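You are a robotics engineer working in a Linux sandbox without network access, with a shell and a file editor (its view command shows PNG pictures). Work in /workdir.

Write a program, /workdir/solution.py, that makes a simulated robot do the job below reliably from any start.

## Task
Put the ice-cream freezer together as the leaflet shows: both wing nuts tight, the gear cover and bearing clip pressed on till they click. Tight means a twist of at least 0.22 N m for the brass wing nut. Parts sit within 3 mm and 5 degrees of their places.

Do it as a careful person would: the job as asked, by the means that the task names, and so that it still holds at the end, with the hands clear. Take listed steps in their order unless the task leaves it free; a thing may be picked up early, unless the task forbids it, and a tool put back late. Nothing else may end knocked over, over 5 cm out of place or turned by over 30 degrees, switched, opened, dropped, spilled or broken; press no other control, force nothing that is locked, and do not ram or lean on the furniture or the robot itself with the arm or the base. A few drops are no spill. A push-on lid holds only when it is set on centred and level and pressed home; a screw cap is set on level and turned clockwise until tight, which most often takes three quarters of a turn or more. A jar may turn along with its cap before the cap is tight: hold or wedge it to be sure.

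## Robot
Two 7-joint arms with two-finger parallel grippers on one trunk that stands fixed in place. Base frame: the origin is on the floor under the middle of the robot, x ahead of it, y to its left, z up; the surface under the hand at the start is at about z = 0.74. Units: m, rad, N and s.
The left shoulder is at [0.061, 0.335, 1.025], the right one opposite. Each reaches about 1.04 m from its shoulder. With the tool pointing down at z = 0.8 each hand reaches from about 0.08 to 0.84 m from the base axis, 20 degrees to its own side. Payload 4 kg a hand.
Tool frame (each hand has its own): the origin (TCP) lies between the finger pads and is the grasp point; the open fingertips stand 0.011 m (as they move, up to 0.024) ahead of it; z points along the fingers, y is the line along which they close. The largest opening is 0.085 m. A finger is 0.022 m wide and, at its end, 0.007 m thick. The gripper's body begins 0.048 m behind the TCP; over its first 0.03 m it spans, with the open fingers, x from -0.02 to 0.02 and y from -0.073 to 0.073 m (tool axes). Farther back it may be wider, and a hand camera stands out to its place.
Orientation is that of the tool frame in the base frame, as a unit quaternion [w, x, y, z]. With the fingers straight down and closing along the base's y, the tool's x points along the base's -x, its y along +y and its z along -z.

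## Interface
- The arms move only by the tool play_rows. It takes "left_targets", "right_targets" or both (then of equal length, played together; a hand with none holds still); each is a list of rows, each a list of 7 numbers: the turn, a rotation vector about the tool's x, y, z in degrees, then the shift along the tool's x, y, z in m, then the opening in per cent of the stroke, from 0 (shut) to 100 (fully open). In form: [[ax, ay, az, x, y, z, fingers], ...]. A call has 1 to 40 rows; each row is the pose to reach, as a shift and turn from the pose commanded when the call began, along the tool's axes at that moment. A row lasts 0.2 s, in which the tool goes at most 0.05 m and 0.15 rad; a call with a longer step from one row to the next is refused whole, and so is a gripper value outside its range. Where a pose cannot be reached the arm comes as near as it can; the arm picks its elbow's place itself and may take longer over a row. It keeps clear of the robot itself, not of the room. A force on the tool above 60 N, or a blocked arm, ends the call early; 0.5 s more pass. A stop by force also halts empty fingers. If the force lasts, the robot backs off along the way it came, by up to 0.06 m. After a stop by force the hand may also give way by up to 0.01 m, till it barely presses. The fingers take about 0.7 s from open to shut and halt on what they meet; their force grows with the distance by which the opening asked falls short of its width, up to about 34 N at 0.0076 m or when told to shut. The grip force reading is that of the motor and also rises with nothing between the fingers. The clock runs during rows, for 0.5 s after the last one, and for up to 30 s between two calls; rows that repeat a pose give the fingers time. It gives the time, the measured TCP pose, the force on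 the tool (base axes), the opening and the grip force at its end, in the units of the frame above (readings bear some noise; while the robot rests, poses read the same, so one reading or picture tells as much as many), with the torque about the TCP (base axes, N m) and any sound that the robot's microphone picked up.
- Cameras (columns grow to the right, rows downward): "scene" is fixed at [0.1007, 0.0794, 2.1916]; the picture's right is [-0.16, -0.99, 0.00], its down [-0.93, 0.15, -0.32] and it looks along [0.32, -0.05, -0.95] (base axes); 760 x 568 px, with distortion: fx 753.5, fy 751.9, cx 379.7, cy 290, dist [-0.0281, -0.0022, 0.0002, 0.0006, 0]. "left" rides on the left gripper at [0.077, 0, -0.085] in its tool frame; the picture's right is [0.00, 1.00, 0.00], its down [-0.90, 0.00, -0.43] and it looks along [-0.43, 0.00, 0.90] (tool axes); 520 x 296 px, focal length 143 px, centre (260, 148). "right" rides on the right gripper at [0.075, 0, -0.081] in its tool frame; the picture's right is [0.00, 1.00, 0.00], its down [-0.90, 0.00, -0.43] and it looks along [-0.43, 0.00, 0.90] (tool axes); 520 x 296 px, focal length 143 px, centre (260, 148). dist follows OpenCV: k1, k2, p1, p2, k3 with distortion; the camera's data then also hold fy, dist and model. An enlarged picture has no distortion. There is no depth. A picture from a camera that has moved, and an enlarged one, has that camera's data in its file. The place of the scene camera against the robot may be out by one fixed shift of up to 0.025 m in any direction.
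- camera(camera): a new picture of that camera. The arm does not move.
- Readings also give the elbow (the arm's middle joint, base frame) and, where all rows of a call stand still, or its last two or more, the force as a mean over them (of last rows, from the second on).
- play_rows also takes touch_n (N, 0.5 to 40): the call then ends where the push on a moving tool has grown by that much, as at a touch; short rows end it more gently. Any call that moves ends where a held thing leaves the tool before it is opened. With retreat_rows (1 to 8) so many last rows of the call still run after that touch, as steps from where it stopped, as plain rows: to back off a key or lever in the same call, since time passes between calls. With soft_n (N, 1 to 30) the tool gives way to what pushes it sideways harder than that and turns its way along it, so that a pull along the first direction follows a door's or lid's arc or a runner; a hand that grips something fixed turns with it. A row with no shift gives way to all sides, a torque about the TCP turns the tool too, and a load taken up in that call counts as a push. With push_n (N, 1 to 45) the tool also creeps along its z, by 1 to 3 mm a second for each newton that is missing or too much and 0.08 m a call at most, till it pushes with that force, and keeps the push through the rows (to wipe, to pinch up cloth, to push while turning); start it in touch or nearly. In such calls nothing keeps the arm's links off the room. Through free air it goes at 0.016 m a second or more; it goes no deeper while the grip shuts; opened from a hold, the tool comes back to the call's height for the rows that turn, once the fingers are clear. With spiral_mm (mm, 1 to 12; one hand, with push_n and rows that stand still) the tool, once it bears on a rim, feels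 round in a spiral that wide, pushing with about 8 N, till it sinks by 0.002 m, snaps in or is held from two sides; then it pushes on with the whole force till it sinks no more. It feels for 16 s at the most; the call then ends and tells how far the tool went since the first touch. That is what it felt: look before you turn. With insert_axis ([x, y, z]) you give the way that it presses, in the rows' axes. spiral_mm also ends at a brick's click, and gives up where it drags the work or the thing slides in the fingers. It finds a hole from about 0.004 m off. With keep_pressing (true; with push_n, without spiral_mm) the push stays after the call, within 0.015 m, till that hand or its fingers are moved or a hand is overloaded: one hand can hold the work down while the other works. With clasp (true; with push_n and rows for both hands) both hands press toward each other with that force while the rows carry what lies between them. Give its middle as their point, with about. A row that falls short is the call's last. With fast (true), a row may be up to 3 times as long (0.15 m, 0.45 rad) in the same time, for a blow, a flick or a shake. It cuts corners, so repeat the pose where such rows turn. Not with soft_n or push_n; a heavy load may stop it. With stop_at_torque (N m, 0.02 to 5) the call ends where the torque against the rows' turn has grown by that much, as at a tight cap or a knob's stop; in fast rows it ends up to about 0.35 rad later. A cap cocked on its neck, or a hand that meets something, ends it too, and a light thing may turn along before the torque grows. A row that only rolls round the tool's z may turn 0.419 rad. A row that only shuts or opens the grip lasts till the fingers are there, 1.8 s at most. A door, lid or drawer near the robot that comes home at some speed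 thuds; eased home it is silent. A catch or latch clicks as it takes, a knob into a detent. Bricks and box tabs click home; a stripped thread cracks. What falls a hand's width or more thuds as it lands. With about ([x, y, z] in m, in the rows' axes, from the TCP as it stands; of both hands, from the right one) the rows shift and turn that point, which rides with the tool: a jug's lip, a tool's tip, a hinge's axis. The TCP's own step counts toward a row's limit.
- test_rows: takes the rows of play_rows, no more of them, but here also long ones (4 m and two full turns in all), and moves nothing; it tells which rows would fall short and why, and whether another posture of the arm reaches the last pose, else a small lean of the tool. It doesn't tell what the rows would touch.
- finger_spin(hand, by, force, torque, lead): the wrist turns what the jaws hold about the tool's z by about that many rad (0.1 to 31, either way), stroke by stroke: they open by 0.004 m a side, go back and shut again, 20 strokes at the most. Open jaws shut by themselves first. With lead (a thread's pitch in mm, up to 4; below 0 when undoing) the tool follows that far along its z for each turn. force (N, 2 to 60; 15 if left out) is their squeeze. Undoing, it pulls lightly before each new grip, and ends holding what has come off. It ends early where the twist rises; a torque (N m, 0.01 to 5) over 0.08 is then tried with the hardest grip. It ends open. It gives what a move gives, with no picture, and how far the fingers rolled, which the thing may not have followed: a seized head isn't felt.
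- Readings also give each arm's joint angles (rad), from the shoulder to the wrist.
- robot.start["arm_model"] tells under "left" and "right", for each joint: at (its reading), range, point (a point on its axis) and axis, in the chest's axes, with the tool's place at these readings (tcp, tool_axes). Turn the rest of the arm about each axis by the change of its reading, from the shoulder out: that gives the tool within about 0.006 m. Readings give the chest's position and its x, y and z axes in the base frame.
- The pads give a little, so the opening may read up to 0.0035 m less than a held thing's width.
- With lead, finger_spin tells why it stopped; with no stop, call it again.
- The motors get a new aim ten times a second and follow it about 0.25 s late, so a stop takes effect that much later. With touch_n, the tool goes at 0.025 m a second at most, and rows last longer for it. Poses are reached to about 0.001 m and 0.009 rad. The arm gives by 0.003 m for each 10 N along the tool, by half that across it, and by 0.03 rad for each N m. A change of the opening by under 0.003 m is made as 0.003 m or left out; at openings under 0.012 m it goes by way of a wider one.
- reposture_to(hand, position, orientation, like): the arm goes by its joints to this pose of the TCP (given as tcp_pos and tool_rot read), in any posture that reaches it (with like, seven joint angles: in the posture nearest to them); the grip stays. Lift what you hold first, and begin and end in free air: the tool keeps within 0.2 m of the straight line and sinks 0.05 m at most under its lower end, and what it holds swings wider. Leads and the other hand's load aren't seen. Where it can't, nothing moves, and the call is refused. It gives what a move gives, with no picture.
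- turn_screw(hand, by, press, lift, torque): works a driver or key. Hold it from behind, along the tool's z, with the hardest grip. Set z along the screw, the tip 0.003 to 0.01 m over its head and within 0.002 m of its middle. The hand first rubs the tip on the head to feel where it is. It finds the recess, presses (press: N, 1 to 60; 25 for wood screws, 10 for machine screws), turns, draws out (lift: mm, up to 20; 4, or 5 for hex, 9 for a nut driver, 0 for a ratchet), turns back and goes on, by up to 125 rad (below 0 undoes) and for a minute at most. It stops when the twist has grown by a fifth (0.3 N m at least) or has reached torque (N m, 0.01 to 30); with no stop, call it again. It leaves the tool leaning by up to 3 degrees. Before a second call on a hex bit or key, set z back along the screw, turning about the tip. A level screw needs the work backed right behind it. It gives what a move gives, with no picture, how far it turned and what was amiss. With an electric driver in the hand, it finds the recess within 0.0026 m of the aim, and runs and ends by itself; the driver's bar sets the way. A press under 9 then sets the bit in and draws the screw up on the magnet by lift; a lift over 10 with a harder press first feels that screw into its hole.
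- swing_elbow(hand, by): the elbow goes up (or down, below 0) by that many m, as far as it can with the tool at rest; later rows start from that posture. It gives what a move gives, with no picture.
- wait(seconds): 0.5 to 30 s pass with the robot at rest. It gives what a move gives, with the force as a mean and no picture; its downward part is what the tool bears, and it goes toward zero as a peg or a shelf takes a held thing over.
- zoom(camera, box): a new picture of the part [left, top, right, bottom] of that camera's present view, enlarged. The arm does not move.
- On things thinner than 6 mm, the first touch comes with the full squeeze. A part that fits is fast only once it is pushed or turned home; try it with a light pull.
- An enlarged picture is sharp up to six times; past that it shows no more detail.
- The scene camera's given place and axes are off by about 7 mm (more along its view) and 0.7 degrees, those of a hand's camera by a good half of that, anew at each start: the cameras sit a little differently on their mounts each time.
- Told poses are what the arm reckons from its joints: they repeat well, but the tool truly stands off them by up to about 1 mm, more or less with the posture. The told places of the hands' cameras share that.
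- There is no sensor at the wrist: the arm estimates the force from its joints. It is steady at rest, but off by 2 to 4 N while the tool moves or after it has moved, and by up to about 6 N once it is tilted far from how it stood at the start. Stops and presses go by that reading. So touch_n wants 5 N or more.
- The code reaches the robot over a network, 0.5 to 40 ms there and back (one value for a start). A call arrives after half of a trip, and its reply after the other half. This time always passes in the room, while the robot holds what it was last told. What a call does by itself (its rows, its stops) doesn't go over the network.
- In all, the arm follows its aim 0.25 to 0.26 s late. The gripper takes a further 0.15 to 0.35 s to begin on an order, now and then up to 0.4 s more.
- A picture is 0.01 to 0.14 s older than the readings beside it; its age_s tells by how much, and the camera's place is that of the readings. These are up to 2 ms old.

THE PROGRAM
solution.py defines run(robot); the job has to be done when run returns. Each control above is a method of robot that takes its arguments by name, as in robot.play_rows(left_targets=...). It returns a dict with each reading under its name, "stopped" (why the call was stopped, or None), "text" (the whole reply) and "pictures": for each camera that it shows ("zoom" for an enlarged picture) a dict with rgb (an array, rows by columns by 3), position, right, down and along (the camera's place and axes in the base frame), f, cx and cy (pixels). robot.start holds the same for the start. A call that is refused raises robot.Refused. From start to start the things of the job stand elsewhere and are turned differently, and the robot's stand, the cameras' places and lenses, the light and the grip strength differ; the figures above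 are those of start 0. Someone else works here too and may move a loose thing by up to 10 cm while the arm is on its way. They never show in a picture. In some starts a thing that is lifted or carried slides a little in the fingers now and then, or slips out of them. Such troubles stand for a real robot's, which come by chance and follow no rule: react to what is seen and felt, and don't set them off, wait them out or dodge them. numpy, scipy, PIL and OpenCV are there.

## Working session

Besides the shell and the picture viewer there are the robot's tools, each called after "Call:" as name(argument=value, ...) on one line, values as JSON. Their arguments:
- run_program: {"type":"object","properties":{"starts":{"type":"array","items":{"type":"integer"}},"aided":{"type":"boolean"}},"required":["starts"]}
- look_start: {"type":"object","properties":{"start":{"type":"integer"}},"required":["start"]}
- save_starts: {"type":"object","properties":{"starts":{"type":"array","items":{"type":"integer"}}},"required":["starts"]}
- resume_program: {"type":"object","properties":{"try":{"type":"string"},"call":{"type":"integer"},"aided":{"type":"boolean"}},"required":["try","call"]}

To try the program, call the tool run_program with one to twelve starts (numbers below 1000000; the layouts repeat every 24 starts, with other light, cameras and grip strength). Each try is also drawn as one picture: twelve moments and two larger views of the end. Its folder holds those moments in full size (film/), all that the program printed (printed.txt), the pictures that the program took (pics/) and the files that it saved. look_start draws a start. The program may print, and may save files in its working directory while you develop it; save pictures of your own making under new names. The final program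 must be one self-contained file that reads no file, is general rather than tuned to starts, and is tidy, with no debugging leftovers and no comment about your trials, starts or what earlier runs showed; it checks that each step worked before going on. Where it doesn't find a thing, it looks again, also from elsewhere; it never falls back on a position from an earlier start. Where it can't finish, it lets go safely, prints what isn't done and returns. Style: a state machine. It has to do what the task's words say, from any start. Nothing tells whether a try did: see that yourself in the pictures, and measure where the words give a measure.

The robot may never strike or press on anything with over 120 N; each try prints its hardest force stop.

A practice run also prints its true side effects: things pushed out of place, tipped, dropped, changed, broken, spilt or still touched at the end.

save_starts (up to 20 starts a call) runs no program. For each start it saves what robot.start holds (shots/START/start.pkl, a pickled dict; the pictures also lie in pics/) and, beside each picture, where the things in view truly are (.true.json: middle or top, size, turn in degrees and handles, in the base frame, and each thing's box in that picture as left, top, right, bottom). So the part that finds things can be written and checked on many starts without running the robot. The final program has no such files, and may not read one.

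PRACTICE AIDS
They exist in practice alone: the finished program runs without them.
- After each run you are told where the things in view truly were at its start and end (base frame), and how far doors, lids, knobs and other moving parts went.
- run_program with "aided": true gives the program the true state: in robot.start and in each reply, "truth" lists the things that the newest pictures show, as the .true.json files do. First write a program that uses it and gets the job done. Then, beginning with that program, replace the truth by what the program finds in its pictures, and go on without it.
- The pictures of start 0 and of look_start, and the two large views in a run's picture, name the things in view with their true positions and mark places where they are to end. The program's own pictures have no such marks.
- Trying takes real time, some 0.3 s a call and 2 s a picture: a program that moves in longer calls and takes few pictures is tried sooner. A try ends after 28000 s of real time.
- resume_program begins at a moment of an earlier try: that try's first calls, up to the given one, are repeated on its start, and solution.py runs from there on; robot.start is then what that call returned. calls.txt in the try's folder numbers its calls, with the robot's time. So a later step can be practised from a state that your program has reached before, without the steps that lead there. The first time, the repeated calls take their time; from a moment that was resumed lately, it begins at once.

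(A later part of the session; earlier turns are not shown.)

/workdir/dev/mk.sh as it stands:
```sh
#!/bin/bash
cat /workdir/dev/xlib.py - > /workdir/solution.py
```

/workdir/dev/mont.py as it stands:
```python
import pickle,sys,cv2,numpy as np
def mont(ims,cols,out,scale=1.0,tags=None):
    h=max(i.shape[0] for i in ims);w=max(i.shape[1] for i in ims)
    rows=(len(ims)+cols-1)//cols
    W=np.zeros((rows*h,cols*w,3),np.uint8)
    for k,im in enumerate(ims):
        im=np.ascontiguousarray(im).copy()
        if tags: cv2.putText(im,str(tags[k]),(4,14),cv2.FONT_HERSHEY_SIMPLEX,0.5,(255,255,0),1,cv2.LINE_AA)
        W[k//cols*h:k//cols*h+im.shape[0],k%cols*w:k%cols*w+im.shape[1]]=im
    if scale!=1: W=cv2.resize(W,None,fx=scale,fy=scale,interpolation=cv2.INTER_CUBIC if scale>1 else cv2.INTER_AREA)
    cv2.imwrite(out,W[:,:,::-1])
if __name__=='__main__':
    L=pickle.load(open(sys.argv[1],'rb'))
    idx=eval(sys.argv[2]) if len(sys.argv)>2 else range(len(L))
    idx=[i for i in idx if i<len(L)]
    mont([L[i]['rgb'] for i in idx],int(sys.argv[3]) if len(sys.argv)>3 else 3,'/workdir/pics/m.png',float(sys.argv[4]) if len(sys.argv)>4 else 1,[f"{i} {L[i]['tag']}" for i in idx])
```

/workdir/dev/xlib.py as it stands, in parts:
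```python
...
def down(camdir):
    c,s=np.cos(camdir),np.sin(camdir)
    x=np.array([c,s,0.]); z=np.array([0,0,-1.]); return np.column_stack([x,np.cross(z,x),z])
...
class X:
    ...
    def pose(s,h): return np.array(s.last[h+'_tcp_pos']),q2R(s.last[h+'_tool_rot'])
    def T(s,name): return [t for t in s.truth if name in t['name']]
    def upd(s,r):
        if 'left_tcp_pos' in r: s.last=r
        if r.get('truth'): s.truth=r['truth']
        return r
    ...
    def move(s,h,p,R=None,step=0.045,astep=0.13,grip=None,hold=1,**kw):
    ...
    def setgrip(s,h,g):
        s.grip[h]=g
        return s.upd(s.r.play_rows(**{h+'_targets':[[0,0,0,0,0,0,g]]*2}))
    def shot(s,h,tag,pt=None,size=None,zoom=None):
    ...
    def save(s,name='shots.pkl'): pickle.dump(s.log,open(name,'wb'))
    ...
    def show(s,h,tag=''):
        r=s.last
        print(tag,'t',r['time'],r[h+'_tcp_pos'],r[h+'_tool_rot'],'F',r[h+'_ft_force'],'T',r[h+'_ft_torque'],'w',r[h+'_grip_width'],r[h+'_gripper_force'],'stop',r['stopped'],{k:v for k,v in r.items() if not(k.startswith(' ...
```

View /workdir/pics/m.png

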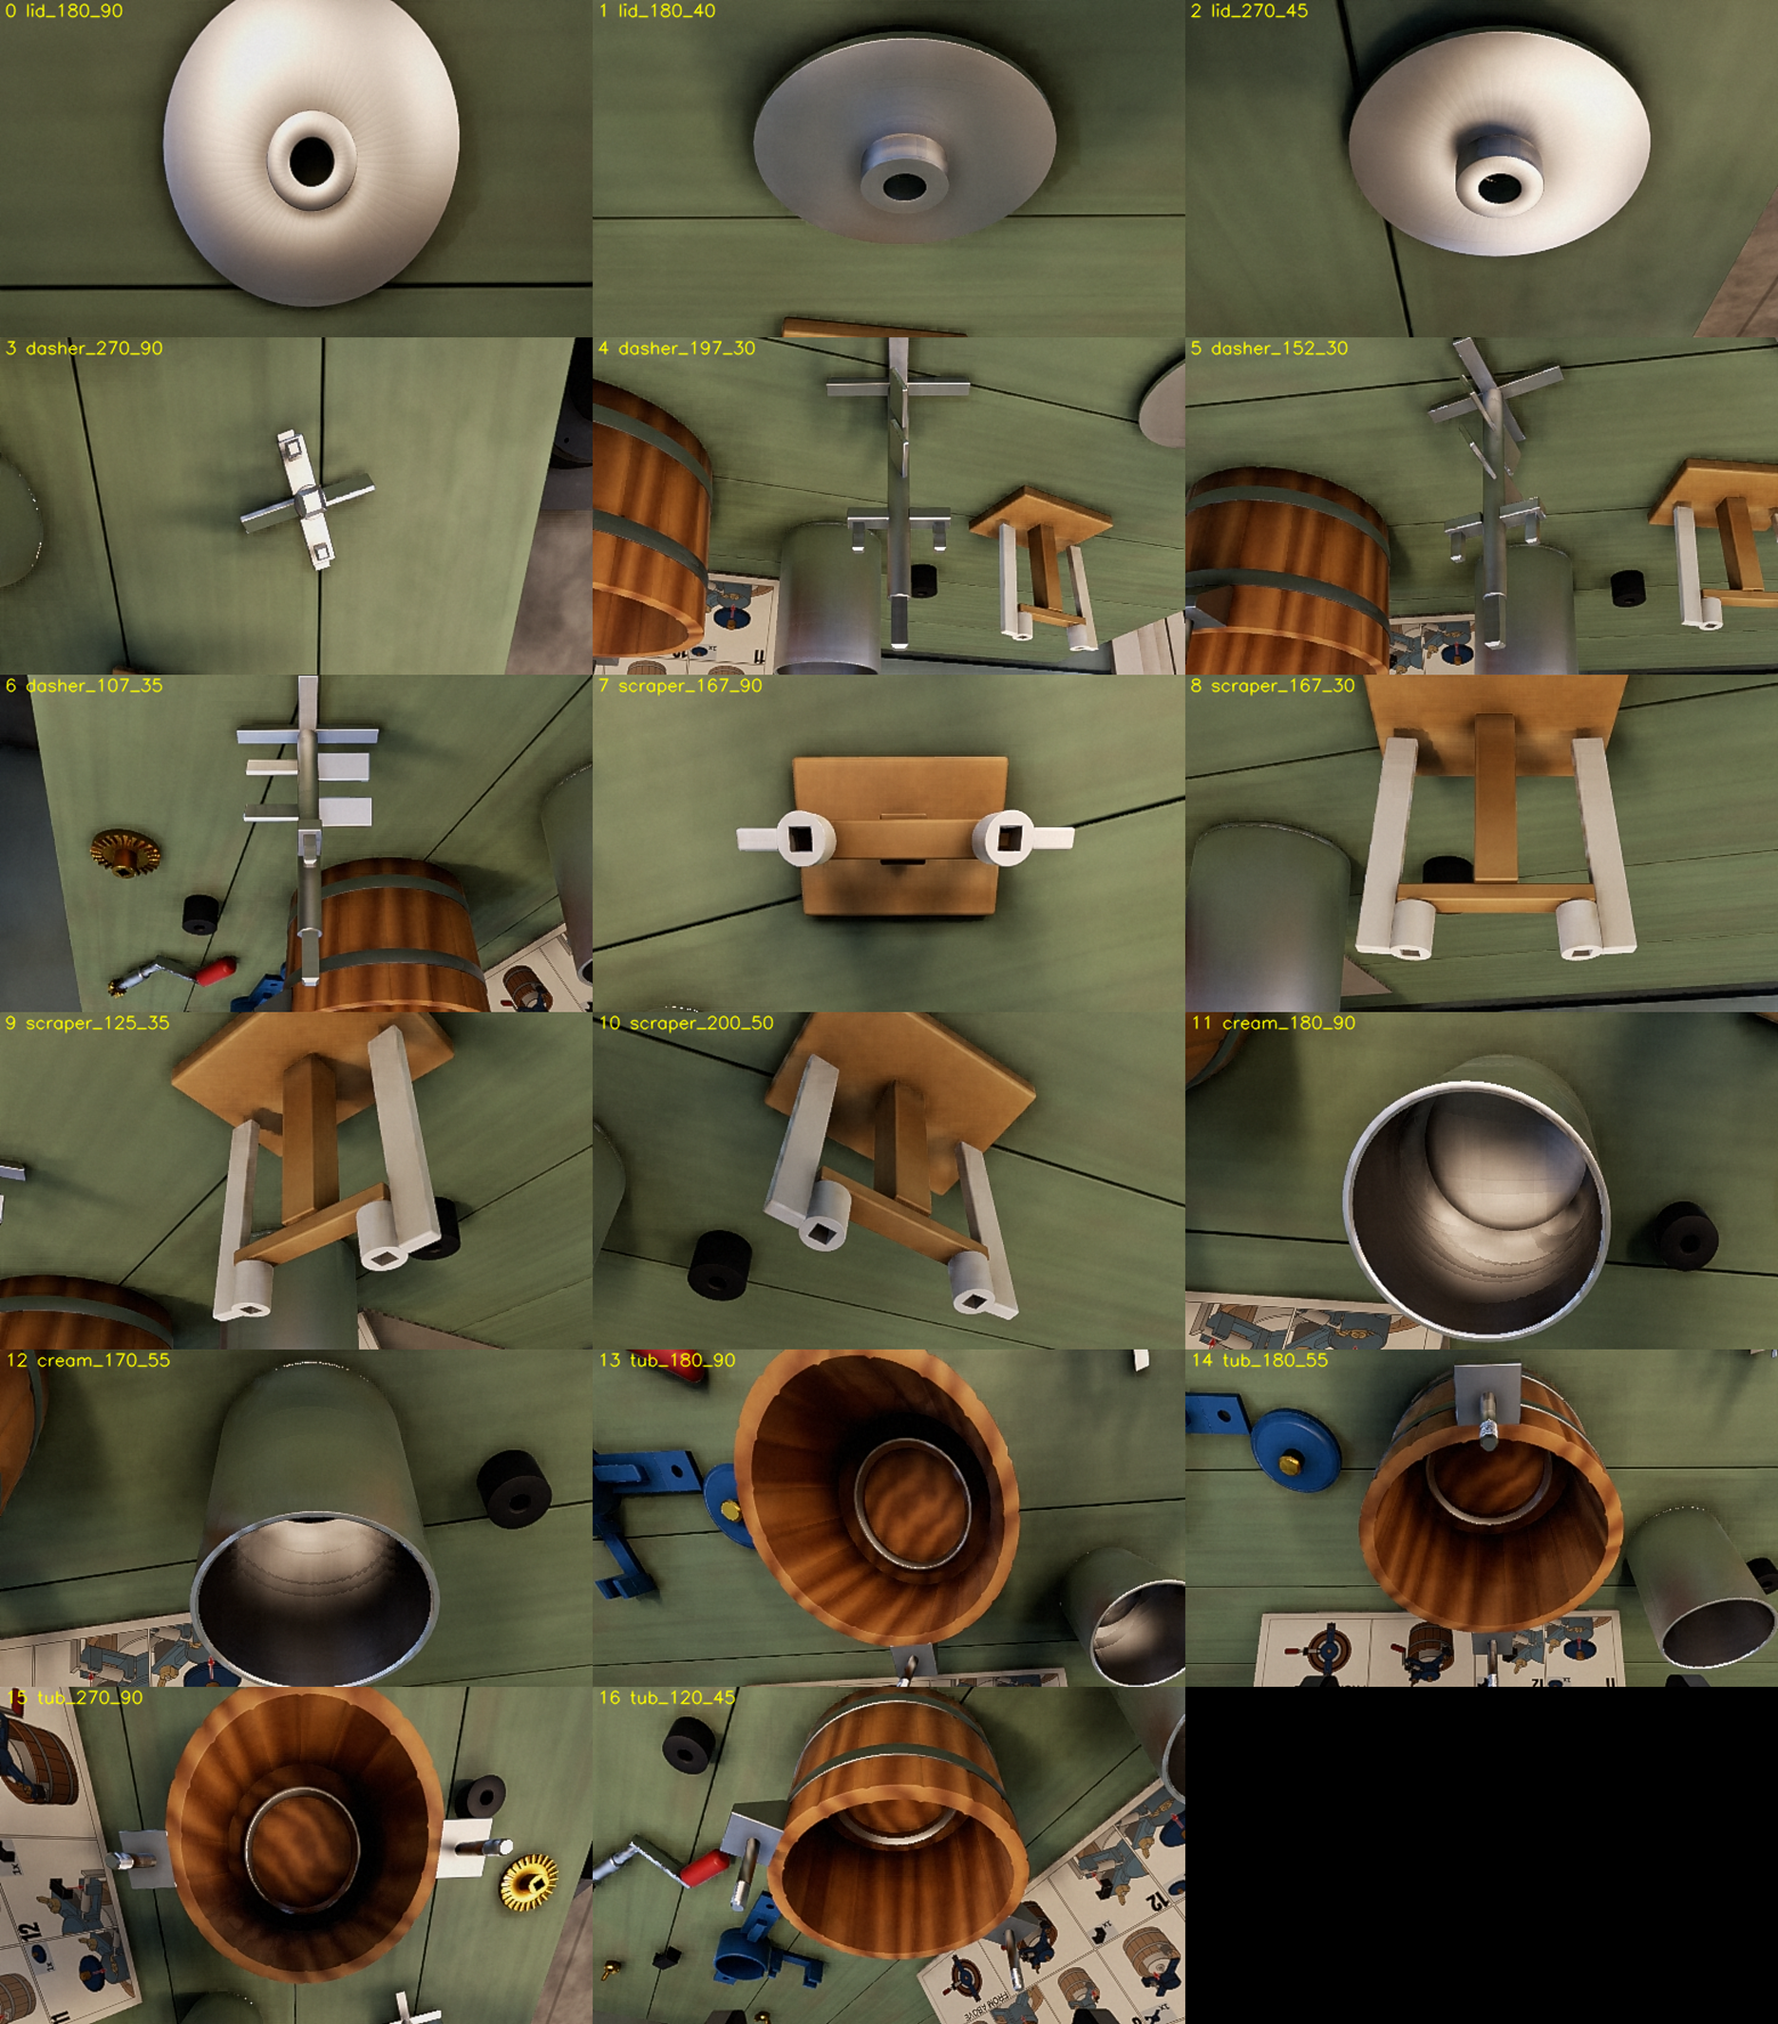

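```bash
cd /workdir; python3 dev/mont.py runs/004_start0/shots.pkl "[17,18,19,20,21,22,23,24,26,27,28,29,30,31,32,33,34]" 3 1.15
```

```text
(no output)
```

View /workdir/pics/m.png

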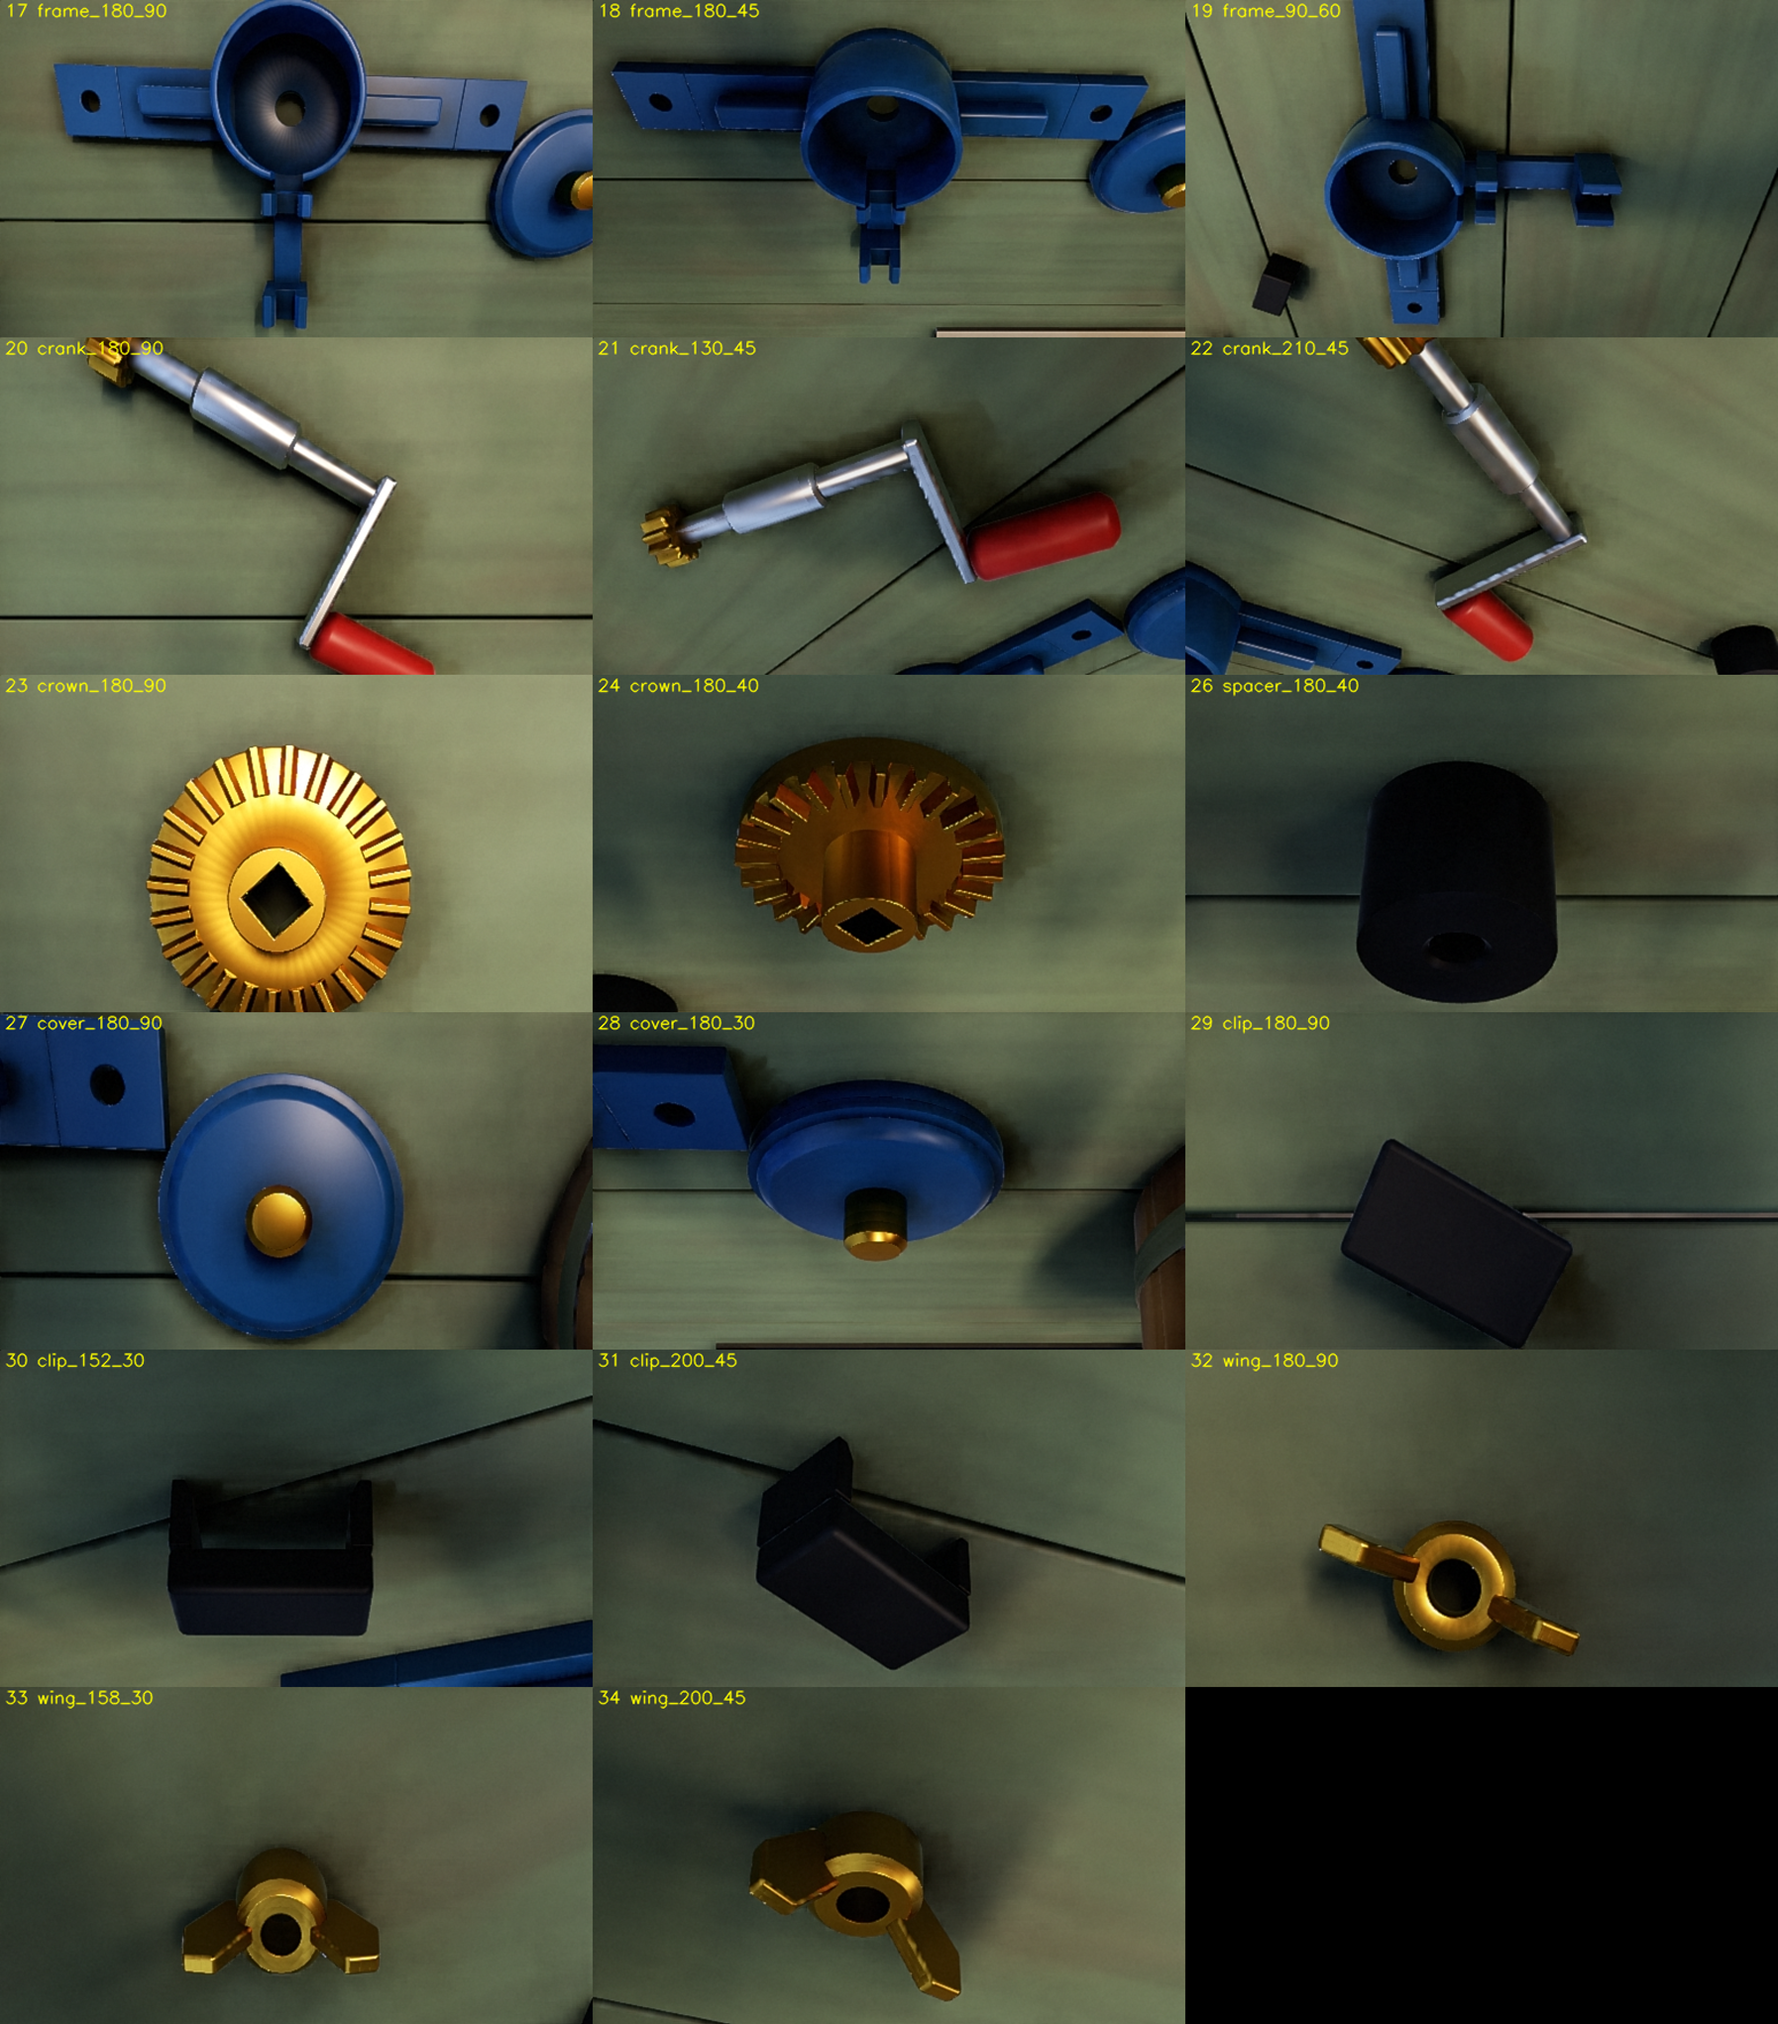

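```bash
cd /workdir; cat > dev/layouts.py <<'EOF'
import json,numpy as np
def layout(s):
    d={}
    for c in ['scene','left','right']:
        for t in json.load(open(f'/workdir/shots/{s%24}/pics/000_{c}.true.json'))['things']:
            d[(t['name'],tuple(t['centre']))]=t
    return list(d.values())
EOF
cd dev; python3 -c "
from layouts import *
S={'L':np.array([0.06,0.33,1.025]),'R':np.array([0.06,-0.33,1.025])}
def need(p,h,L=0.728):
    v=np.array(p)-S[h]; u=np.array([v[0],v[1],0])/np.hypot(v[0],v[1])
    for t in range(0,80):
        a=np.radians(t); w=v+0.3095*(np.array([0,0,np.cos(a)])-u*np.sin(a))
        if np.linalg.norm(w)<L: return t
    return 99
for s in range(24):
    o=''
    for t in layout(s):
        n=t['name'].split()[-1]; c=t['centre']; top=t['foot_top_z'][1]
        if n=='tub':
            a=np.radians(t['yaw']); e=0.1*np.array([np.cos(a),np.sin(a),0]); c=np.array([c[0],c[1],0.925])
            o+=f'tub{c[:2]} {t[\"yaw\"]:.0f}: '+' '.join(f'{need(q,\"L\")}/{need(q,\"R\")}' for q in (c,c+e,c-e))+' | '
        elif n!='stand':
            p=[c[0],c[1],top+0.005]; l,r=need(p,'L'),need(p,'R')
            if min(l,r)>0: o+=f'{n} {l}/{r}'+(f'(y{t[\"yaw\"]:.0f})' if n in('scraper','clip') else '')+', '
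    print(s,o)
"
```

```text
0 tub[0.67 0.03] 1: 0/3 14/18 0/0 | spacer 3/58, 
1 tub[0.6  0.03] -90: 0/0 0/0 0/3 | cylinder 1/28, cover 10/9, clip 39/16(y-115), 
2 tub[0.715 0.104] 5: 0/16 16/33 0/1 | spacer 2/99, nut 99/8, clip 46/3(y-61), 
3 tub[0.623 0.1  ] -95: 0/3 0/0 0/15 | nut 34/14, cover 6/32, clip 18/18(y111), 
4 tub[0.596 0.062] -91: 0/0 0/0 0/6 | cylinder 13/17, spacer 3/39, clip 38/7(y-177), 
5 tub[0.6  0.08] -90: 0/0 0/0 0/9 | scraper 6/99(y-69), scraper 3/99(y111), cover 19/15, 
6 tub[0.625 0.069] -84: 0/0 0/0 0/9 | scraper 3/99(y66), nut 33/17, cover 10/27, 
7 tub[0.676 0.101] -7: 0/10 11/24 0/0 | cover 37/12, 
8 tub[ 0.6  -0.07] -90: 0/0 8/0 0/0 | dasher 17/44, spacer 4/15, cover 16/7, 
9 tub[ 0.629 -0.069] -97: 0/0 10/0 0/0 | cylinder 17/70, nut 99/9, cover 18/17, 
10 tub[0.576 0.07 ] -91: 0/0 0/0 0/5 | cylinder 5/23, nut 99/11, cover 21/16, 
11 tub[0.627 0.102] -87: 0/3 0/0 0/14 | cylinder 1/53, frame 42/4, cover 7/26, 
12 tub[0.652 0.086] 16: 0/5 5/22 0/0 | nut 56/13, cover 34/11, 
13 tub[0.65 0.08] -90: 0/4 0/0 0/15 | cylinder 15/40, dasher 6/51, frame 34/1, cover 17/23, 
14 tub[ 0.634 -0.044] -79: 0/0 12/0 0/0 | scraper 1/48(y-78), frame 99/22, clip 19/23(y146), 
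15 tub[0.722 0.06 ] 4: 4/13 20/30 0/0 | gear 32/9, 
16 tub[ 0.559 -0.006] 177: 0/0 0/0 0/0 | cylinder 7/49, frame 99/15, clip 38/5(y126), 
17 tub[0.638 0.072] -87: 0/2 0/0 0/12 | cylinder 19/33, dasher 17/70, clip 34/29(y-151), 
18 tub[0.621 0.1  ] -89: 0/2 0/0 0/14 | cylinder 7/26, scraper 1/99(y82), nut 44/19, 
19 tub[0.58  0.064] -90: 0/0 0/0 0/4 | gear 11/25, cover 99/16, 
20 tub[ 0.657 -0.027] -87: 0/0 11/0 0/4 | cylinder 15/43, frame 99/15, clip 17/11(y-132), 
21 tub[0.6  0.08] -90: 0/0 0/0 0/9 | spacer 3/68, cover 8/9, 
22 tub[0.659 0.083] 6: 0/6 8/22 0/0 | cylinder 2/48, scraper 4/99(y69), cover 23/10, 
23 tub[0.65  0.034] -91: 0/0 3/0 0/10 | cylinder 23/25, lid 13/47, spacer 8/99, cover 31/3, 
```

```bash
cd /workdir; dev/mk.sh <<'EOF'
def run(robot):
    x=X(robot)
    tub=x.T('tub')[0]; c=np.array(tub['centre']); c[2]=0.87
    start0=abs(c[0]-0.67)<0.002 and abs(c[1]-0.03)<0.002
    for h,sg in (('left',1),('right',-1)):
        o='right' if h=='left' else 'left'
        x.move(o,[0.35,-sg*0.45,1.08],hold=0)
        cc=np.array([min(c[0],0.62),c[1],1.0])
        for k,az in enumerate([180,270,360,450]):
            R=down(np.radians(180+sg*(az-180)))
            x.move(h,cc,R,hold=2,astep=0.14)
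            x.show(h,f'az{az}'); print(x.last[h+'_joint angles'])
            x.shot(h,f'cal{az}')
            x.shot(h,f'calz{az}',c,0.2)
        x.move(h,cc,down(np.radians(180+sg*135)),hold=0)
        x.move(h,[0.55,sg*0.55,0.88],down(np.radians(180+sg*135)),hold=2) if False else None
        for g in (100,50,0):
            x.setgrip(h,g); x.show(h,f'g{g}')
            x.shot(h,f'fing{g}',x.pose(h)[0],zoom=2.2)
        x.setgrip(h,100)
        x.move(h,cc,down(np.pi),hold=0)
        if start0 and h=='left':
            p=cc.copy()
            for d in ([0.0003,0,0],[0.0003,0,0],[0,0.0005,0],[0,0,-0.0005],[0.001,0.001,0],[-0.002,0,0],[0,-0.0003,0]):
                p0=x.pose(h)[0]
                x.move(h,p0+d,hold=1); print('step',d,np.round(x.pose(h)[0]-p0,4),x.last[h+'_tool_rot'])
                x.upd(robot.wait(seconds=1)); print('   later',np.round(x.pose(h)[0]-p0,4))
            R=down(np.pi)@Rot.from_rotvec([0,-np.radians(35),0]).as_matrix()
            x.move(h,[0.80,0.05,1.03],R,hold=2); x.show(h,'leaf')
            x.shot(h,'leaf')
            for u in (190,260,330):
                for v in (60,105,150):
                    r=robot.zoom(camera=h,box=[u-50,v-28,u+50,v+28]); P=dict(r['pictures']['zoom']); P['tag']='leafz'; x.log.append(P)
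            x.move(h,cc,down(np.pi),hold=0)
    if start0:
        h='right'
        g=np.array([0.67,0.03-0.082,0.853])
        x.move(h,g+[0,0,0.1],down(np.pi),grip=45); x.move(h,g); x.setgrip(h,0); x.show(h,'tub grip')
        x.move(h,g+[0,0,0.012],hold=4,step=0.004); x.show(h,'tub lift')
        x.move(h,g,hold=1,step=0.004)
        x.move(h,g+[-0.07,0,0.0],hold=3,step=0.006); x.show(h,'tub drag')
        x.setgrip(h,45); x.move(h,x.pose(h)[0]+[0,0,0.15])
    x.save()
EOF
```

```text
(no output)
```

Call:
run_program(starts=[0,1,10], aided=true)

```text
start 0: the program ran to its end; ended at 98 s after 78 calls; force stops 0; side effects: none; picture: runs/005_start0/film.png
truly, at the start (base frame, m): wooden freezer tub middle [0.67, 0.03, 0.827], turned 1.0 degrees; cream cylinder middle [0.762, 0.218, 0.802], turned 106.0 degrees; dasher middle [0.544, 0.213, 0.82], turned -73.0 degrees; white scraper middle [0.656, 0.346, 0.804], turned -103.0 degrees; white scraper middle [0.672, 0.412, 0.804], turned 77.0 degrees; cylinder lid middle [0.492, 0.398, 0.749], turned -170.0 degrees; blue gear frame middle [0.661, -0.281, 0.76], turned -92.0 degrees; black spacer middle [0.513, -0.013, 0.753], turned 69.0 degrees; black spacer middle [0.797, 0.32, 0.753], turned -106.0 degrees; brass crown gear middle [0.445, 0.057, 0.751], turned -50.0 degrees; freezer crank middle [0.5, -0.183, 0.751], turned 131.0 degrees; brass wing nut middle [0.709, -0.488, 0.751], turned -36.0 degrees; brass wing nut middle [0.474, -0.428, 0.751], turned 68.0 degrees; blue gear cover middle [0.66, -0.134, 0.754], turned -77.0 degrees; black bearing clip middle [0.538, -0.358, 0.75], turned 62.0 degrees
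truly, at the end (base frame, m): wooden freezer tub middle [0.622, 0.028, 0.827], turned -13.0 degrees; cream cylinder middle [0.762, 0.218, 0.802], turned 106.0 degrees; dasher middle [0.544, 0.213, 0.82], turned -73.0 degrees; white scraper middle [0.656, 0.346, 0.804], turned -103.0 degrees; white scraper middle [0.672, 0.412, 0.804], turned 77.0 degrees; cylinder lid middle [0.492, 0.398, 0.749], turned -170.0 degrees; blue gear frame middle [0.661, -0.281, 0.76], turned -92.0 degrees; black spacer middle [0.513, -0.013, 0.753], turned 69.0 degrees; black spacer middle [0.797, 0.32, 0.753], turned -106.0 degrees; brass crown gear middle [0.445, 0.057, 0.751], turned -50.0 degrees; freezer crank middle [0.5, -0.183, 0.751], turned 131.0 degrees; brass wing nut middle [0.709, -0.488, 0.751], turned -36.0 degrees; brass wing nut middle [0.474, -0.428, 0.751], turned 68.0 degrees; blue gear cover middle [0.66, -0.134, 0.754], turned -77.0 degrees; black bearing clip middle [0.538, -0.358, 0.75], turned 62.0 degrees; leaflet middle [0.955, -0.025, 0.873], turned -90.0 degrees
}
g0 t 23.0 [0.6199, 0.0304, 1.0005] [-0.002, 0.924, -0.383, -0.001] F [-0.9, -0.7, -0.5] T [0.05, -0.27, -0.01] w 0.0 24.9 stop None {}
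step [0.0003, 0, 0] [-0.0001 -0.0001 -0.0003] [0.0, 0.001, 1.0, -0.001]
   later [-0.0001 -0.0001 -0.0002]
step [0.0003, 0, 0] [0. 0. 0.] [0.0, 0.001, 1.0, -0.001]
   later [0. 0. 0.]
step [0, 0.0005, 0] [0.0013 0.001  0.0001] [0.0, 0.001, 1.0, -0.001]
   later [0.0012 0.0009 0.0001]
step [0, 0, -0.0005] [0. 0. 0.] [0.0, 0.001, 1.0, -0.001]
   later [0. 0. 0.]
step [0.001, 0.001, 0] [0.0001 0.0009 0.    ] [0.0, 0.001, 1.0, -0.001]
   later [0.0001 0.0008 0.    ]
step [-0.002, 0, 0] [-0.0016  0.0004 -0.0004] [0.0, 0.001, 1.0, -0.001]
   later [-0.0016  0.0003 -0.0004]
step [0, -0.0003, 0] [-0.0002 -0.0008  0.0002] [0.0, 0.001, 1.0, -0.001]
   later [-0.0002 -0.0008  0.0002]
leaf t 48.8 [0.8002, 0.0501, 1.0301] [0.298, 0.0, 0.955, 0.001] F [-1.1, 1.8, -0.9] T [-0.18, -0.38, -0.34] w 0.0851 0.1 stop None {}
az180 t 58.2 [0.6193, 0.0299, 1.0001] [0.0, 0.001, 1.0, 0.001] F [0.7, 0.5, 0.3] T [-0.29, -0.05, -0.24] w 0.0851 0.1 stop None {}
[0.452, 1.084, -0.888, 0.344, 0.787, 1.824, 2.414]
az270 t 61.7 [0.6198, 0.0299, 0.9998] [0.002, 0.706, 0.708, -0.001] F [0.1, -2.2, 1.2] T [0.27, -0.04, -0.02] w 0.0851 0.0 stop None {}
[0.469, 1.077, -0.778, 0.33, 0.696, 1.82, 0.866]
az360 t 65.1 [0.6205, 0.0301, 0.9995] [-0.001, 1.0, 0.0, -0.001] F [0.1, -0.6, -1.2] T [0.04, 0.12, -0.32] w 0.0851 0.1 stop None {}
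[0.487, 1.063, -0.604, 0.325, 0.532, 1.806, -0.674]
az450 t 68.5 [0.6199, 0.03, 1.0005] [0.002, -0.707, 0.707, -0.001] F [0.5, 0.1, 0.2] T [0.02, 0.02, -0.3] w 0.0851 0.1 stop None {}
[0.494, 1.035, -0.483, 0.361, 0.424, 1.775, -2.234]
g100 t 74.0 [0.6202, 0.0297, 0.9996] [0.001, 0.924, 0.383, -0.002] F [-0.2, 0.3, -0.4] T [-0.17, -0.18, 0.02] w 0.0851 0.1 stop None {}
g50 t 75.6 [0.6202, 0.0298, 0.9996] [0.001, 0.924, 0.383, -0.002] F [0.0, 0.2, -0.5] T [-0.16, -0.16, 0.01] w 0.0423 0.0 stop None {}
g0 t 77.2 [0.6202, 0.0297, 0.9996] [0.001, 0.924, 0.383, -0.002] F [0.0, 0.1, -0.5] T [-0.12, -0.14, 0.0] w 0.0 26.9 stop None {}
tub grip t 88.2 [0.6704, -0.0508, 0.8539] [-0.001, 0.003, 1.0, 0.01] F [-0.9, 0.7, 1.1] T [0.6, 0.02, -0.25] w 0.012 33.3 stop None {}
tub lift t 90.2 [0.6697, -0.0523, 0.8622] [-0.001, 0.003, 1.0, -0.001] F [-1.2, 2.3, -4.2] T [0.13, -0.3, -0.3] w 0.0109 34.0 stop None {}
tub drag t 95.2 [0.6041, -0.0496, 0.8539] [0.008, 0.016, 1.0, 0.016] F [4.9, -0.9, 2.1] T [1.32, -0.23, -0.83] w 0.014 33.8 stop None {}

start 1: the program ran to its end; ended at 61 s after 44 calls; force stops 0; side effects: none; picture: runs/005_start1/film.png
truly, at the start (base frame, m): wooden freezer tub middle [0.6, 0.03, 0.827], turned -90.0 degrees; cream cylinder middle [0.759, 0.172, 0.802], turned 95.0 degrees; dasher middle [0.559, 0.231, 0.82], turned 154.0 degrees; white scraper middle [0.731, 0.33, 0.804], turned -74.0 degrees; white scraper middle [0.712, 0.395, 0.804], turned 106.0 degrees; cylinder lid middle [0.541, 0.371, 0.749], turned -2.0 degrees; blue gear frame middle [0.627, -0.232, 0.76], turned 85.0 degrees; black spacer middle [0.437, 0.346, 0.753], turned -58.0 degrees; black spacer middle [0.47, 0.288, 0.753], turned 168.0 degrees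; brass crown gear middle [0.44, 0.009, 0.751], turned 60.0 degrees; freezer crank middle [0.455, -0.225, 0.751], turned 161.0 degrees; brass wing nut middle [0.47, -0.08, 0.751], turned -54.0 degrees; brass wing nut middle [0.766, -0.381, 0.751], turned -103.0 degrees; blue gear cover middle [0.761, -0.003, 0.754], turned -51.0 degrees; black bearing clip middle [0.846, -0.146, 0.75], turned -115.0 degrees
truly, at the end (base frame, m): wooden freezer tub middle [0.6, 0.03, 0.827], turned -90.0 degrees; cream cylinder middle [0.759, 0.172, 0.802], turned 95.0 degrees; dasher middle [0.559, 0.231, 0.82], turned 154.0 degrees; white scraper middle [0.731, 0.33, 0.804], turned -74.0 degrees; white scraper middle [0.712, 0.395, 0.804], turned 106.0 degrees; cylinder lid middle [0.541, 0.371, 0.749], turned -2.0 degrees; blue gear frame middle [0.627, -0.232, 0.76], turned 85.0 degrees; black spacer middle [0.437, 0.346, 0.753], turned -58.0 degrees; black spacer middle [0.47, 0.288, 0.753], turned 168.0 degrees; brass crown gear middle [0.44, 0.009, 0.751], turned 60.0 degrees; freezer crank middle [0.455, -0.225, 0.751], turned 161.0 degrees; brass wing nut middle [0.47, -0.08, 0.751], turned -54.0 degrees; brass wing nut middle [0.766, -0.381, 0.751], turned -103.0 degrees; blue gear cover middle [0.761, -0.003, 0.754], turned -51.0 degrees; black bearing clip middle [0.846, -0.146, 0.75], turned -115.0 degrees; leaflet middle [0.98, 0.023, 0.873], turned -89.0 degrees
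az180 t 4.9 [0.6001, 0.0296, 1.0001] [0.0, 0.0, 1.0, 0.0] F [-0.4, -0.2, 0.3] T [-0.06, -0.09, -0.03] w 0.0853 0.0 stop None {}
[0.353, 0.843, -0.447, 0.777, 0.328, 1.573, 2.482]
az270 t 8.3 [0.5996, 0.0304, 1.0004] [-0.001, -0.706, 0.708, 0.002] F [-0.5, -0.4, 0.6] T [-0.09, -0.04, 0.11] w 0.0853 0.1 stop None {}
[0.45, 0.815, -0.152, 0.777, 0.11, 1.559, 1.016]
az360 t 11.6 [0.6002, 0.0298, 0.9997] [0.001, 1.0, 0.001, 0.003] F [-0.1, 0.6, 0.8] T [-0.11, -0.02, -0.02] w 0.0853 0.1 stop None {}
[0.56, 0.799, 0.148, 0.803, -0.105, 1.539, -0.456]
az450 t 14.9 [0.5999, 0.0303, 0.9996] [0.001, 0.708, 0.706, 0.002] F [0.0, -0.3, 1.0] T [0.06, 0.01, 0.05] w 0.0853 0.1 stop None {}
[0.677, 0.819, 0.475, 0.806, -0.339, 1.573, -1.911]
g100 t 20.1 [0.5999, 0.0301, 1.0008] [0.002, 0.924, -0.381, -0.002] F [-0.1, -0.4, 0.9] T [0.05, -0.11, -0.08] w 0.0853 0.0 stop None {}
g50 t 21.6 [0.5999, 0.0301, 1.0009] [0.002, 0.924, -0.381, -0.002] F [0.0, -0.4, 0.9] T [0.01, -0.11, -0.09] w 0.0429 0.0 stop None {}
g0 t 23.1 [0.5999, 0.0301, 1.0009] [0.002, 0.924, -0.381, -0.002] F [0.1, -0.5, 1.0] T [0.05, -0.1, -0.08] w 0.0 32.7 stop None {}
az180 t 36.6 [0.6, 0.0303, 0.9994] [0.0, 0.0, 1.0, 0.0] F [1.4, 0.5, -0.1] T [-0.07, 0.2, -0.03] w 0.0853 0.1 stop None {}
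[0.401, 1.026, -0.908, 0.527, 0.756, 1.754, 2.327]
az270 t 40.0 [0.5999, 0.0297, 1.0001] [0.001, 0.706, 0.708, 0.0] F [1.0, -1.0, 0.4] T [0.11, 0.1, -0.04] w 0.0853 0.1 stop None {}
[0.429, 0.995, -0.724, 0.527, 0.6, 1.726, 0.799]
az360 t 43.3 [0.6004, 0.0301, 1.0003] [-0.001, 1.0, -0.001, -0.002] F [0.5, 0.5, 0.3] T [-0.2, 0.01, -0.09] w 0.0853 0.1 stop None {}
[0.466, 0.97, -0.525, 0.52, 0.426, 1.707, -0.723]
az450 t 46.6 [0.5997, 0.0304, 0.9999] [-0.001, 0.708, -0.707, 0.001] F [1.0, 2.4, 1.1] T [-0.39, -0.05, -0.04] w 0.0853 0.1 stop None {}
[0.513, 0.939, -0.305, 0.546, 0.25, 1.672, -2.239]
g100 t 52.0 [0.5997, 0.0294, 0.9996] [0.001, 0.924, 0.382, -0.001] F [1.3, -0.3, 0.2] T [-0.02, 0.13, -0.18] w 0.0853 0.1 stop None {}
g50 t 53.7 [0.5997, 0.0294, 0.9996] [0.001, 0.924, 0.382, -0.001] F [1.3, -0.2, 0.2] T [-0.04, 0.15, -0.18] w 0.0432 0.0 stop None {}
g0 t 55.2 [0.5997, 0.0294, 0.9996] [0.001, 0.924, 0.382, -0.001] F [1.2, -0.2, 0.2] T [-0.04, 0.12, -0.17] w 0.0 28.1 stop None {}

start 10: the program ran to its end; ended at 61 s after 44 calls; force stops 0; side effects: none; picture: runs/005_start10/film.png
truly, at the start (base frame, m): wooden freezer tub middle [0.576, 0.07, 0.827], turned -91.0 degrees; cream cylinder middle [0.764, 0.114, 0.802], turned 147.0 degrees; dasher middle [0.509, 0.287, 0.82], turned -62.0 degrees; white scraper middle [0.704, 0.279, 0.804], turned -74.0 degrees; white scraper middle [0.686, 0.345, 0.804], turned 106.0 degrees; cylinder lid middle [0.652, 0.457, 0.749], turned 44.0 degrees; blue gear frame middle [0.682, -0.193, 0.76], turned -94.0 degrees; black spacer middle [0.461, 0.505, 0.753], turned 130.0 degrees; black spacer middle [0.427, 0.151, 0.753], turned 180.0 degrees; brass crown gear middle [0.553, -0.096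, 0.751], turned -105.0 degrees; freezer crank middle [0.457, -0.157, 0.751], turned 153.0 degrees; brass wing nut middle [0.845, -0.312, 0.751], turned 93.0 degrees; brass wing nut middle [0.7, -0.4, 0.751], turned 55.0 degrees; blue gear cover middle [0.811, -0.034, 0.754], turned 179.0 degrees; black bearing clip middle [0.553, -0.211, 0.75], turned -167.0 degrees
truly, at the end (base frame, m): wooden freezer tub middle [0.576, 0.07, 0.827], turned -91.0 degrees; cream cylinder middle [0.764, 0.114, 0.802], turned 147.0 degrees; dasher middle [0.509, 0.287, 0.82], turned -62.0 degrees; white scraper middle [0.704, 0.279, 0.804], turned -74.0 degrees; white scraper middle [0.686, 0.345, 0.804], turned 106.0 degrees; cylinder lid middle [0.652, 0.457, 0.749], turned 44.0 degrees; blue gear frame middle [0.682, -0.193, 0.76], turned -94.0 degrees; black spacer middle [0.461, 0.505, 0.753], turned 130.0 degrees; black spacer middle [0.427, 0.151, 0.753], turned 180.0 degrees; brass crown gear middle [0.553, -0.096, 0.751], turned -105.0 degrees; freezer crank middle [0.457, -0.157, 0.751], turned 153.0 degrees; brass wing nut middle [0.845, -0.312, 0.751], turned 93.0 degrees; brass wing nut middle [0.7, -0.4, 0.751], turned 55.0 degrees; blue gear cover middle [0.811, -0.034, 0.754], turned 179.0 degrees; black bearing clip middle [0.553, -0.211, 0.75], turned -167.0 degrees; drying stand middle [0.695, 0.312, 0.792], turned -74.0 degrees
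az180 t 3.7 [0.576, 0.0699, 0.9996] [0.0, 0.0, 1.0, 0.0] F [0.9, -1.2, -1.0] T [0.2, 0.12, -0.04] w 0.0852 0.1 stop None {}
[0.314, 0.71, -0.332, 1.009, 0.216, 1.452, 2.545]
az270 t 7.1 [0.5758, 0.0703, 1.0007] [0.0, -0.707, 0.707, 0.0] F [-0.5, -1.2, -2.1] T [0.18, -0.16, -0.06] w 0.0852 0.0 stop None {}
[0.476, 0.684, 0.026, 1.018, -0.017, 1.442, 1.117]
az360 t 10.5 [0.5764, 0.0697, 1.0002] [0.0, 1.0, -0.001, -0.001] F [0.6, 0.2, -1.8] T [-0.05, 0.04, -0.07] w 0.0852 0.1 stop None {}
[0.639, 0.698, 0.379, 1.023, -0.243, 1.463, -0.312]
az450 t 13.8 [0.576, 0.0699, 0.9998] [0.001, 0.706, 0.708, 0.001] F [-0.1, -1.3, -2.2] T [0.11, 0.01, -0.12] w 0.0852 0.0 stop None {}
[0.791, 0.742, 0.73, 1.042, -0.466, 1.503, -1.749]
g100 t 19.2 [0.5761, 0.0705, 0.9994] [-0.001, 0.924, -0.384, 0.0] F [0.2, -0.7, -1.5] T [0.01, 0.0, -0.02] w 0.0852 0.0 stop None {}
g50 t 20.7 [0.5761, 0.0705, 0.9994] [-0.001, 0.924, -0.384, 0.0] F [0.2, -0.7, -1.5] T [0.01, -0.01, -0.01] w 0.0432 0.0 stop None {}
g0 t 22.3 [0.5761, 0.0705, 0.9994] [-0.001, 0.924, -0.384, 0.0] F [0.3, -0.6, -1.5] T [-0.01, 0.0, -0.01] w 0.0 30.3 stop None {}
az180 t 36.5 [0.5765, 0.0702, 1.0] [0.001, 0.0, 1.0, -0.001] F [-0.4, 1.3, -1.4] T [-0.17, 0.07, -0.17] w 0.0852 0.1 stop None {}
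[0.485, 1.051, -0.962, 0.476, 0.819, 1.785, 2.262]
az270 t 39.9 [0.5759, 0.07, 1.0001] [-0.003, 0.708, 0.706, -0.001] F [-0.3, 1.2, -1.2] T [-0.09, 0.08, 0.1] w 0.0852 0.0 stop None {}
[0.501, 1.025, -0.796, 0.478, 0.663, 1.759, 0.726]
az360 t 43.2 [0.5758, 0.0695, 1.0] [-0.002, 1.0, -0.001, 0.002] F [-0.4, -0.3, -1.3] T [-0.02, -0.02, -0.03] w 0.0852 0.0 stop None {}
[0.522, 0.988, -0.623, 0.511, 0.517, 1.714, -0.817]
az450 t 46.6 [0.576, 0.0701, 1.0008] [0.001, 0.709, -0.705, 0.0] F [1.1, -0.1, -2.5] T [0.02, 0.31, -0.08] w 0.0852 0.1 stop None {}
[0.567, 0.976, -0.422, 0.485, 0.349, 1.717, -2.327]
g100 t 52.0 [0.576, 0.0702, 0.9991] [0.002, 0.924, 0.384, 0.001] F [-0.2, 0.8, -0.4] T [-0.44, 0.12, -0.13] w 0.0852 0.1 stop None {}
g50 t 53.5 [0.576, 0.0702, 0.9992] [0.002, 0.924, 0.384, 0.001] F [-0.2, 0.8, -0.4] T [-0.42, 0.11, -0.13] w 0.0424 0.0 stop None {}
g0 t 55.1 [0.576, 0.0702, 0.9992] [0.002, 0.924, 0.384, 0.001] F [-0.2, 0.8, -0.5] T [-0.43, 0.1, -0.13] w 0.0 31.0 stop None {}
```

```bash
ls -ld --time-style=full-iso /workdir/runs/*
```

```text
drwxr-xr-x 4 agent agent 4096 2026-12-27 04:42:17.775907156 +0000 /workdir/runs/003_start0
drwxr-xr-x 4 agent agent 4096 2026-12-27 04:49:10.379922236 +0000 /workdir/runs/004_start0
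drwxr-xr-x 4 agent agent 4096 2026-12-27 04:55:43.255936595 +0000 /workdir/runs/005_start0
drwxr-xr-x 4 agent agent 4096 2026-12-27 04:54:39.883934279 +0000 /workdir/runs/005_start1
drwxr-xr-x 4 agent agent 4096 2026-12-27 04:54:41.259934329 +0000 /workdir/runs/005_start10
```

```bash
cd /workdir
python3 -c "
import pickle,sys; sys.path.insert(0,'dev')
from mont import *
L=pickle.load(open('runs/005_start0/shots.pkl','rb'))
print([(i,p['tag']) for i,p in enumerate(L)])
ims=[p['rgb'][::-1,::-1] for p in L if p['tag']=='leafz']
ims=[ims[i] for i in (8,5,2,7,4,1,6,3,0)]
mont(ims,3,'pics/m.png',1.0)
ims=[L[i]['rgb'] for i in (0,1,8,9,10,11)]
mont(ims,3,'pics/m1.png',1.0)
"
```

```text
[(0, 'cal180'), (1, 'calz180'), (2, 'cal270'), (3, 'calz270'), (4, 'cal360'), (5, 'calz360'), (6, 'cal450'), (7, 'calz450'), (8, 'fing100'), (9, 'fing50'), (10, 'fing0'), (11, 'leaf'), (12, 'leafz'), (13, 'leafz'), (14, 'leafz'), (15, 'leafz'), (16, 'leafz'), (17, 'leafz'), (18, 'leafz'), (19, 'leafz'), (20, 'leafz'), (21, 'cal180'), (22, 'calz180'), (23, 'cal270'), (24, 'calz270'), (25, 'cal360'), (26, 'calz360'), (27, 'cal450'), (28, 'calz450'), (29, 'fing100'), (30, 'fing50'), (31, 'fing0')]
```

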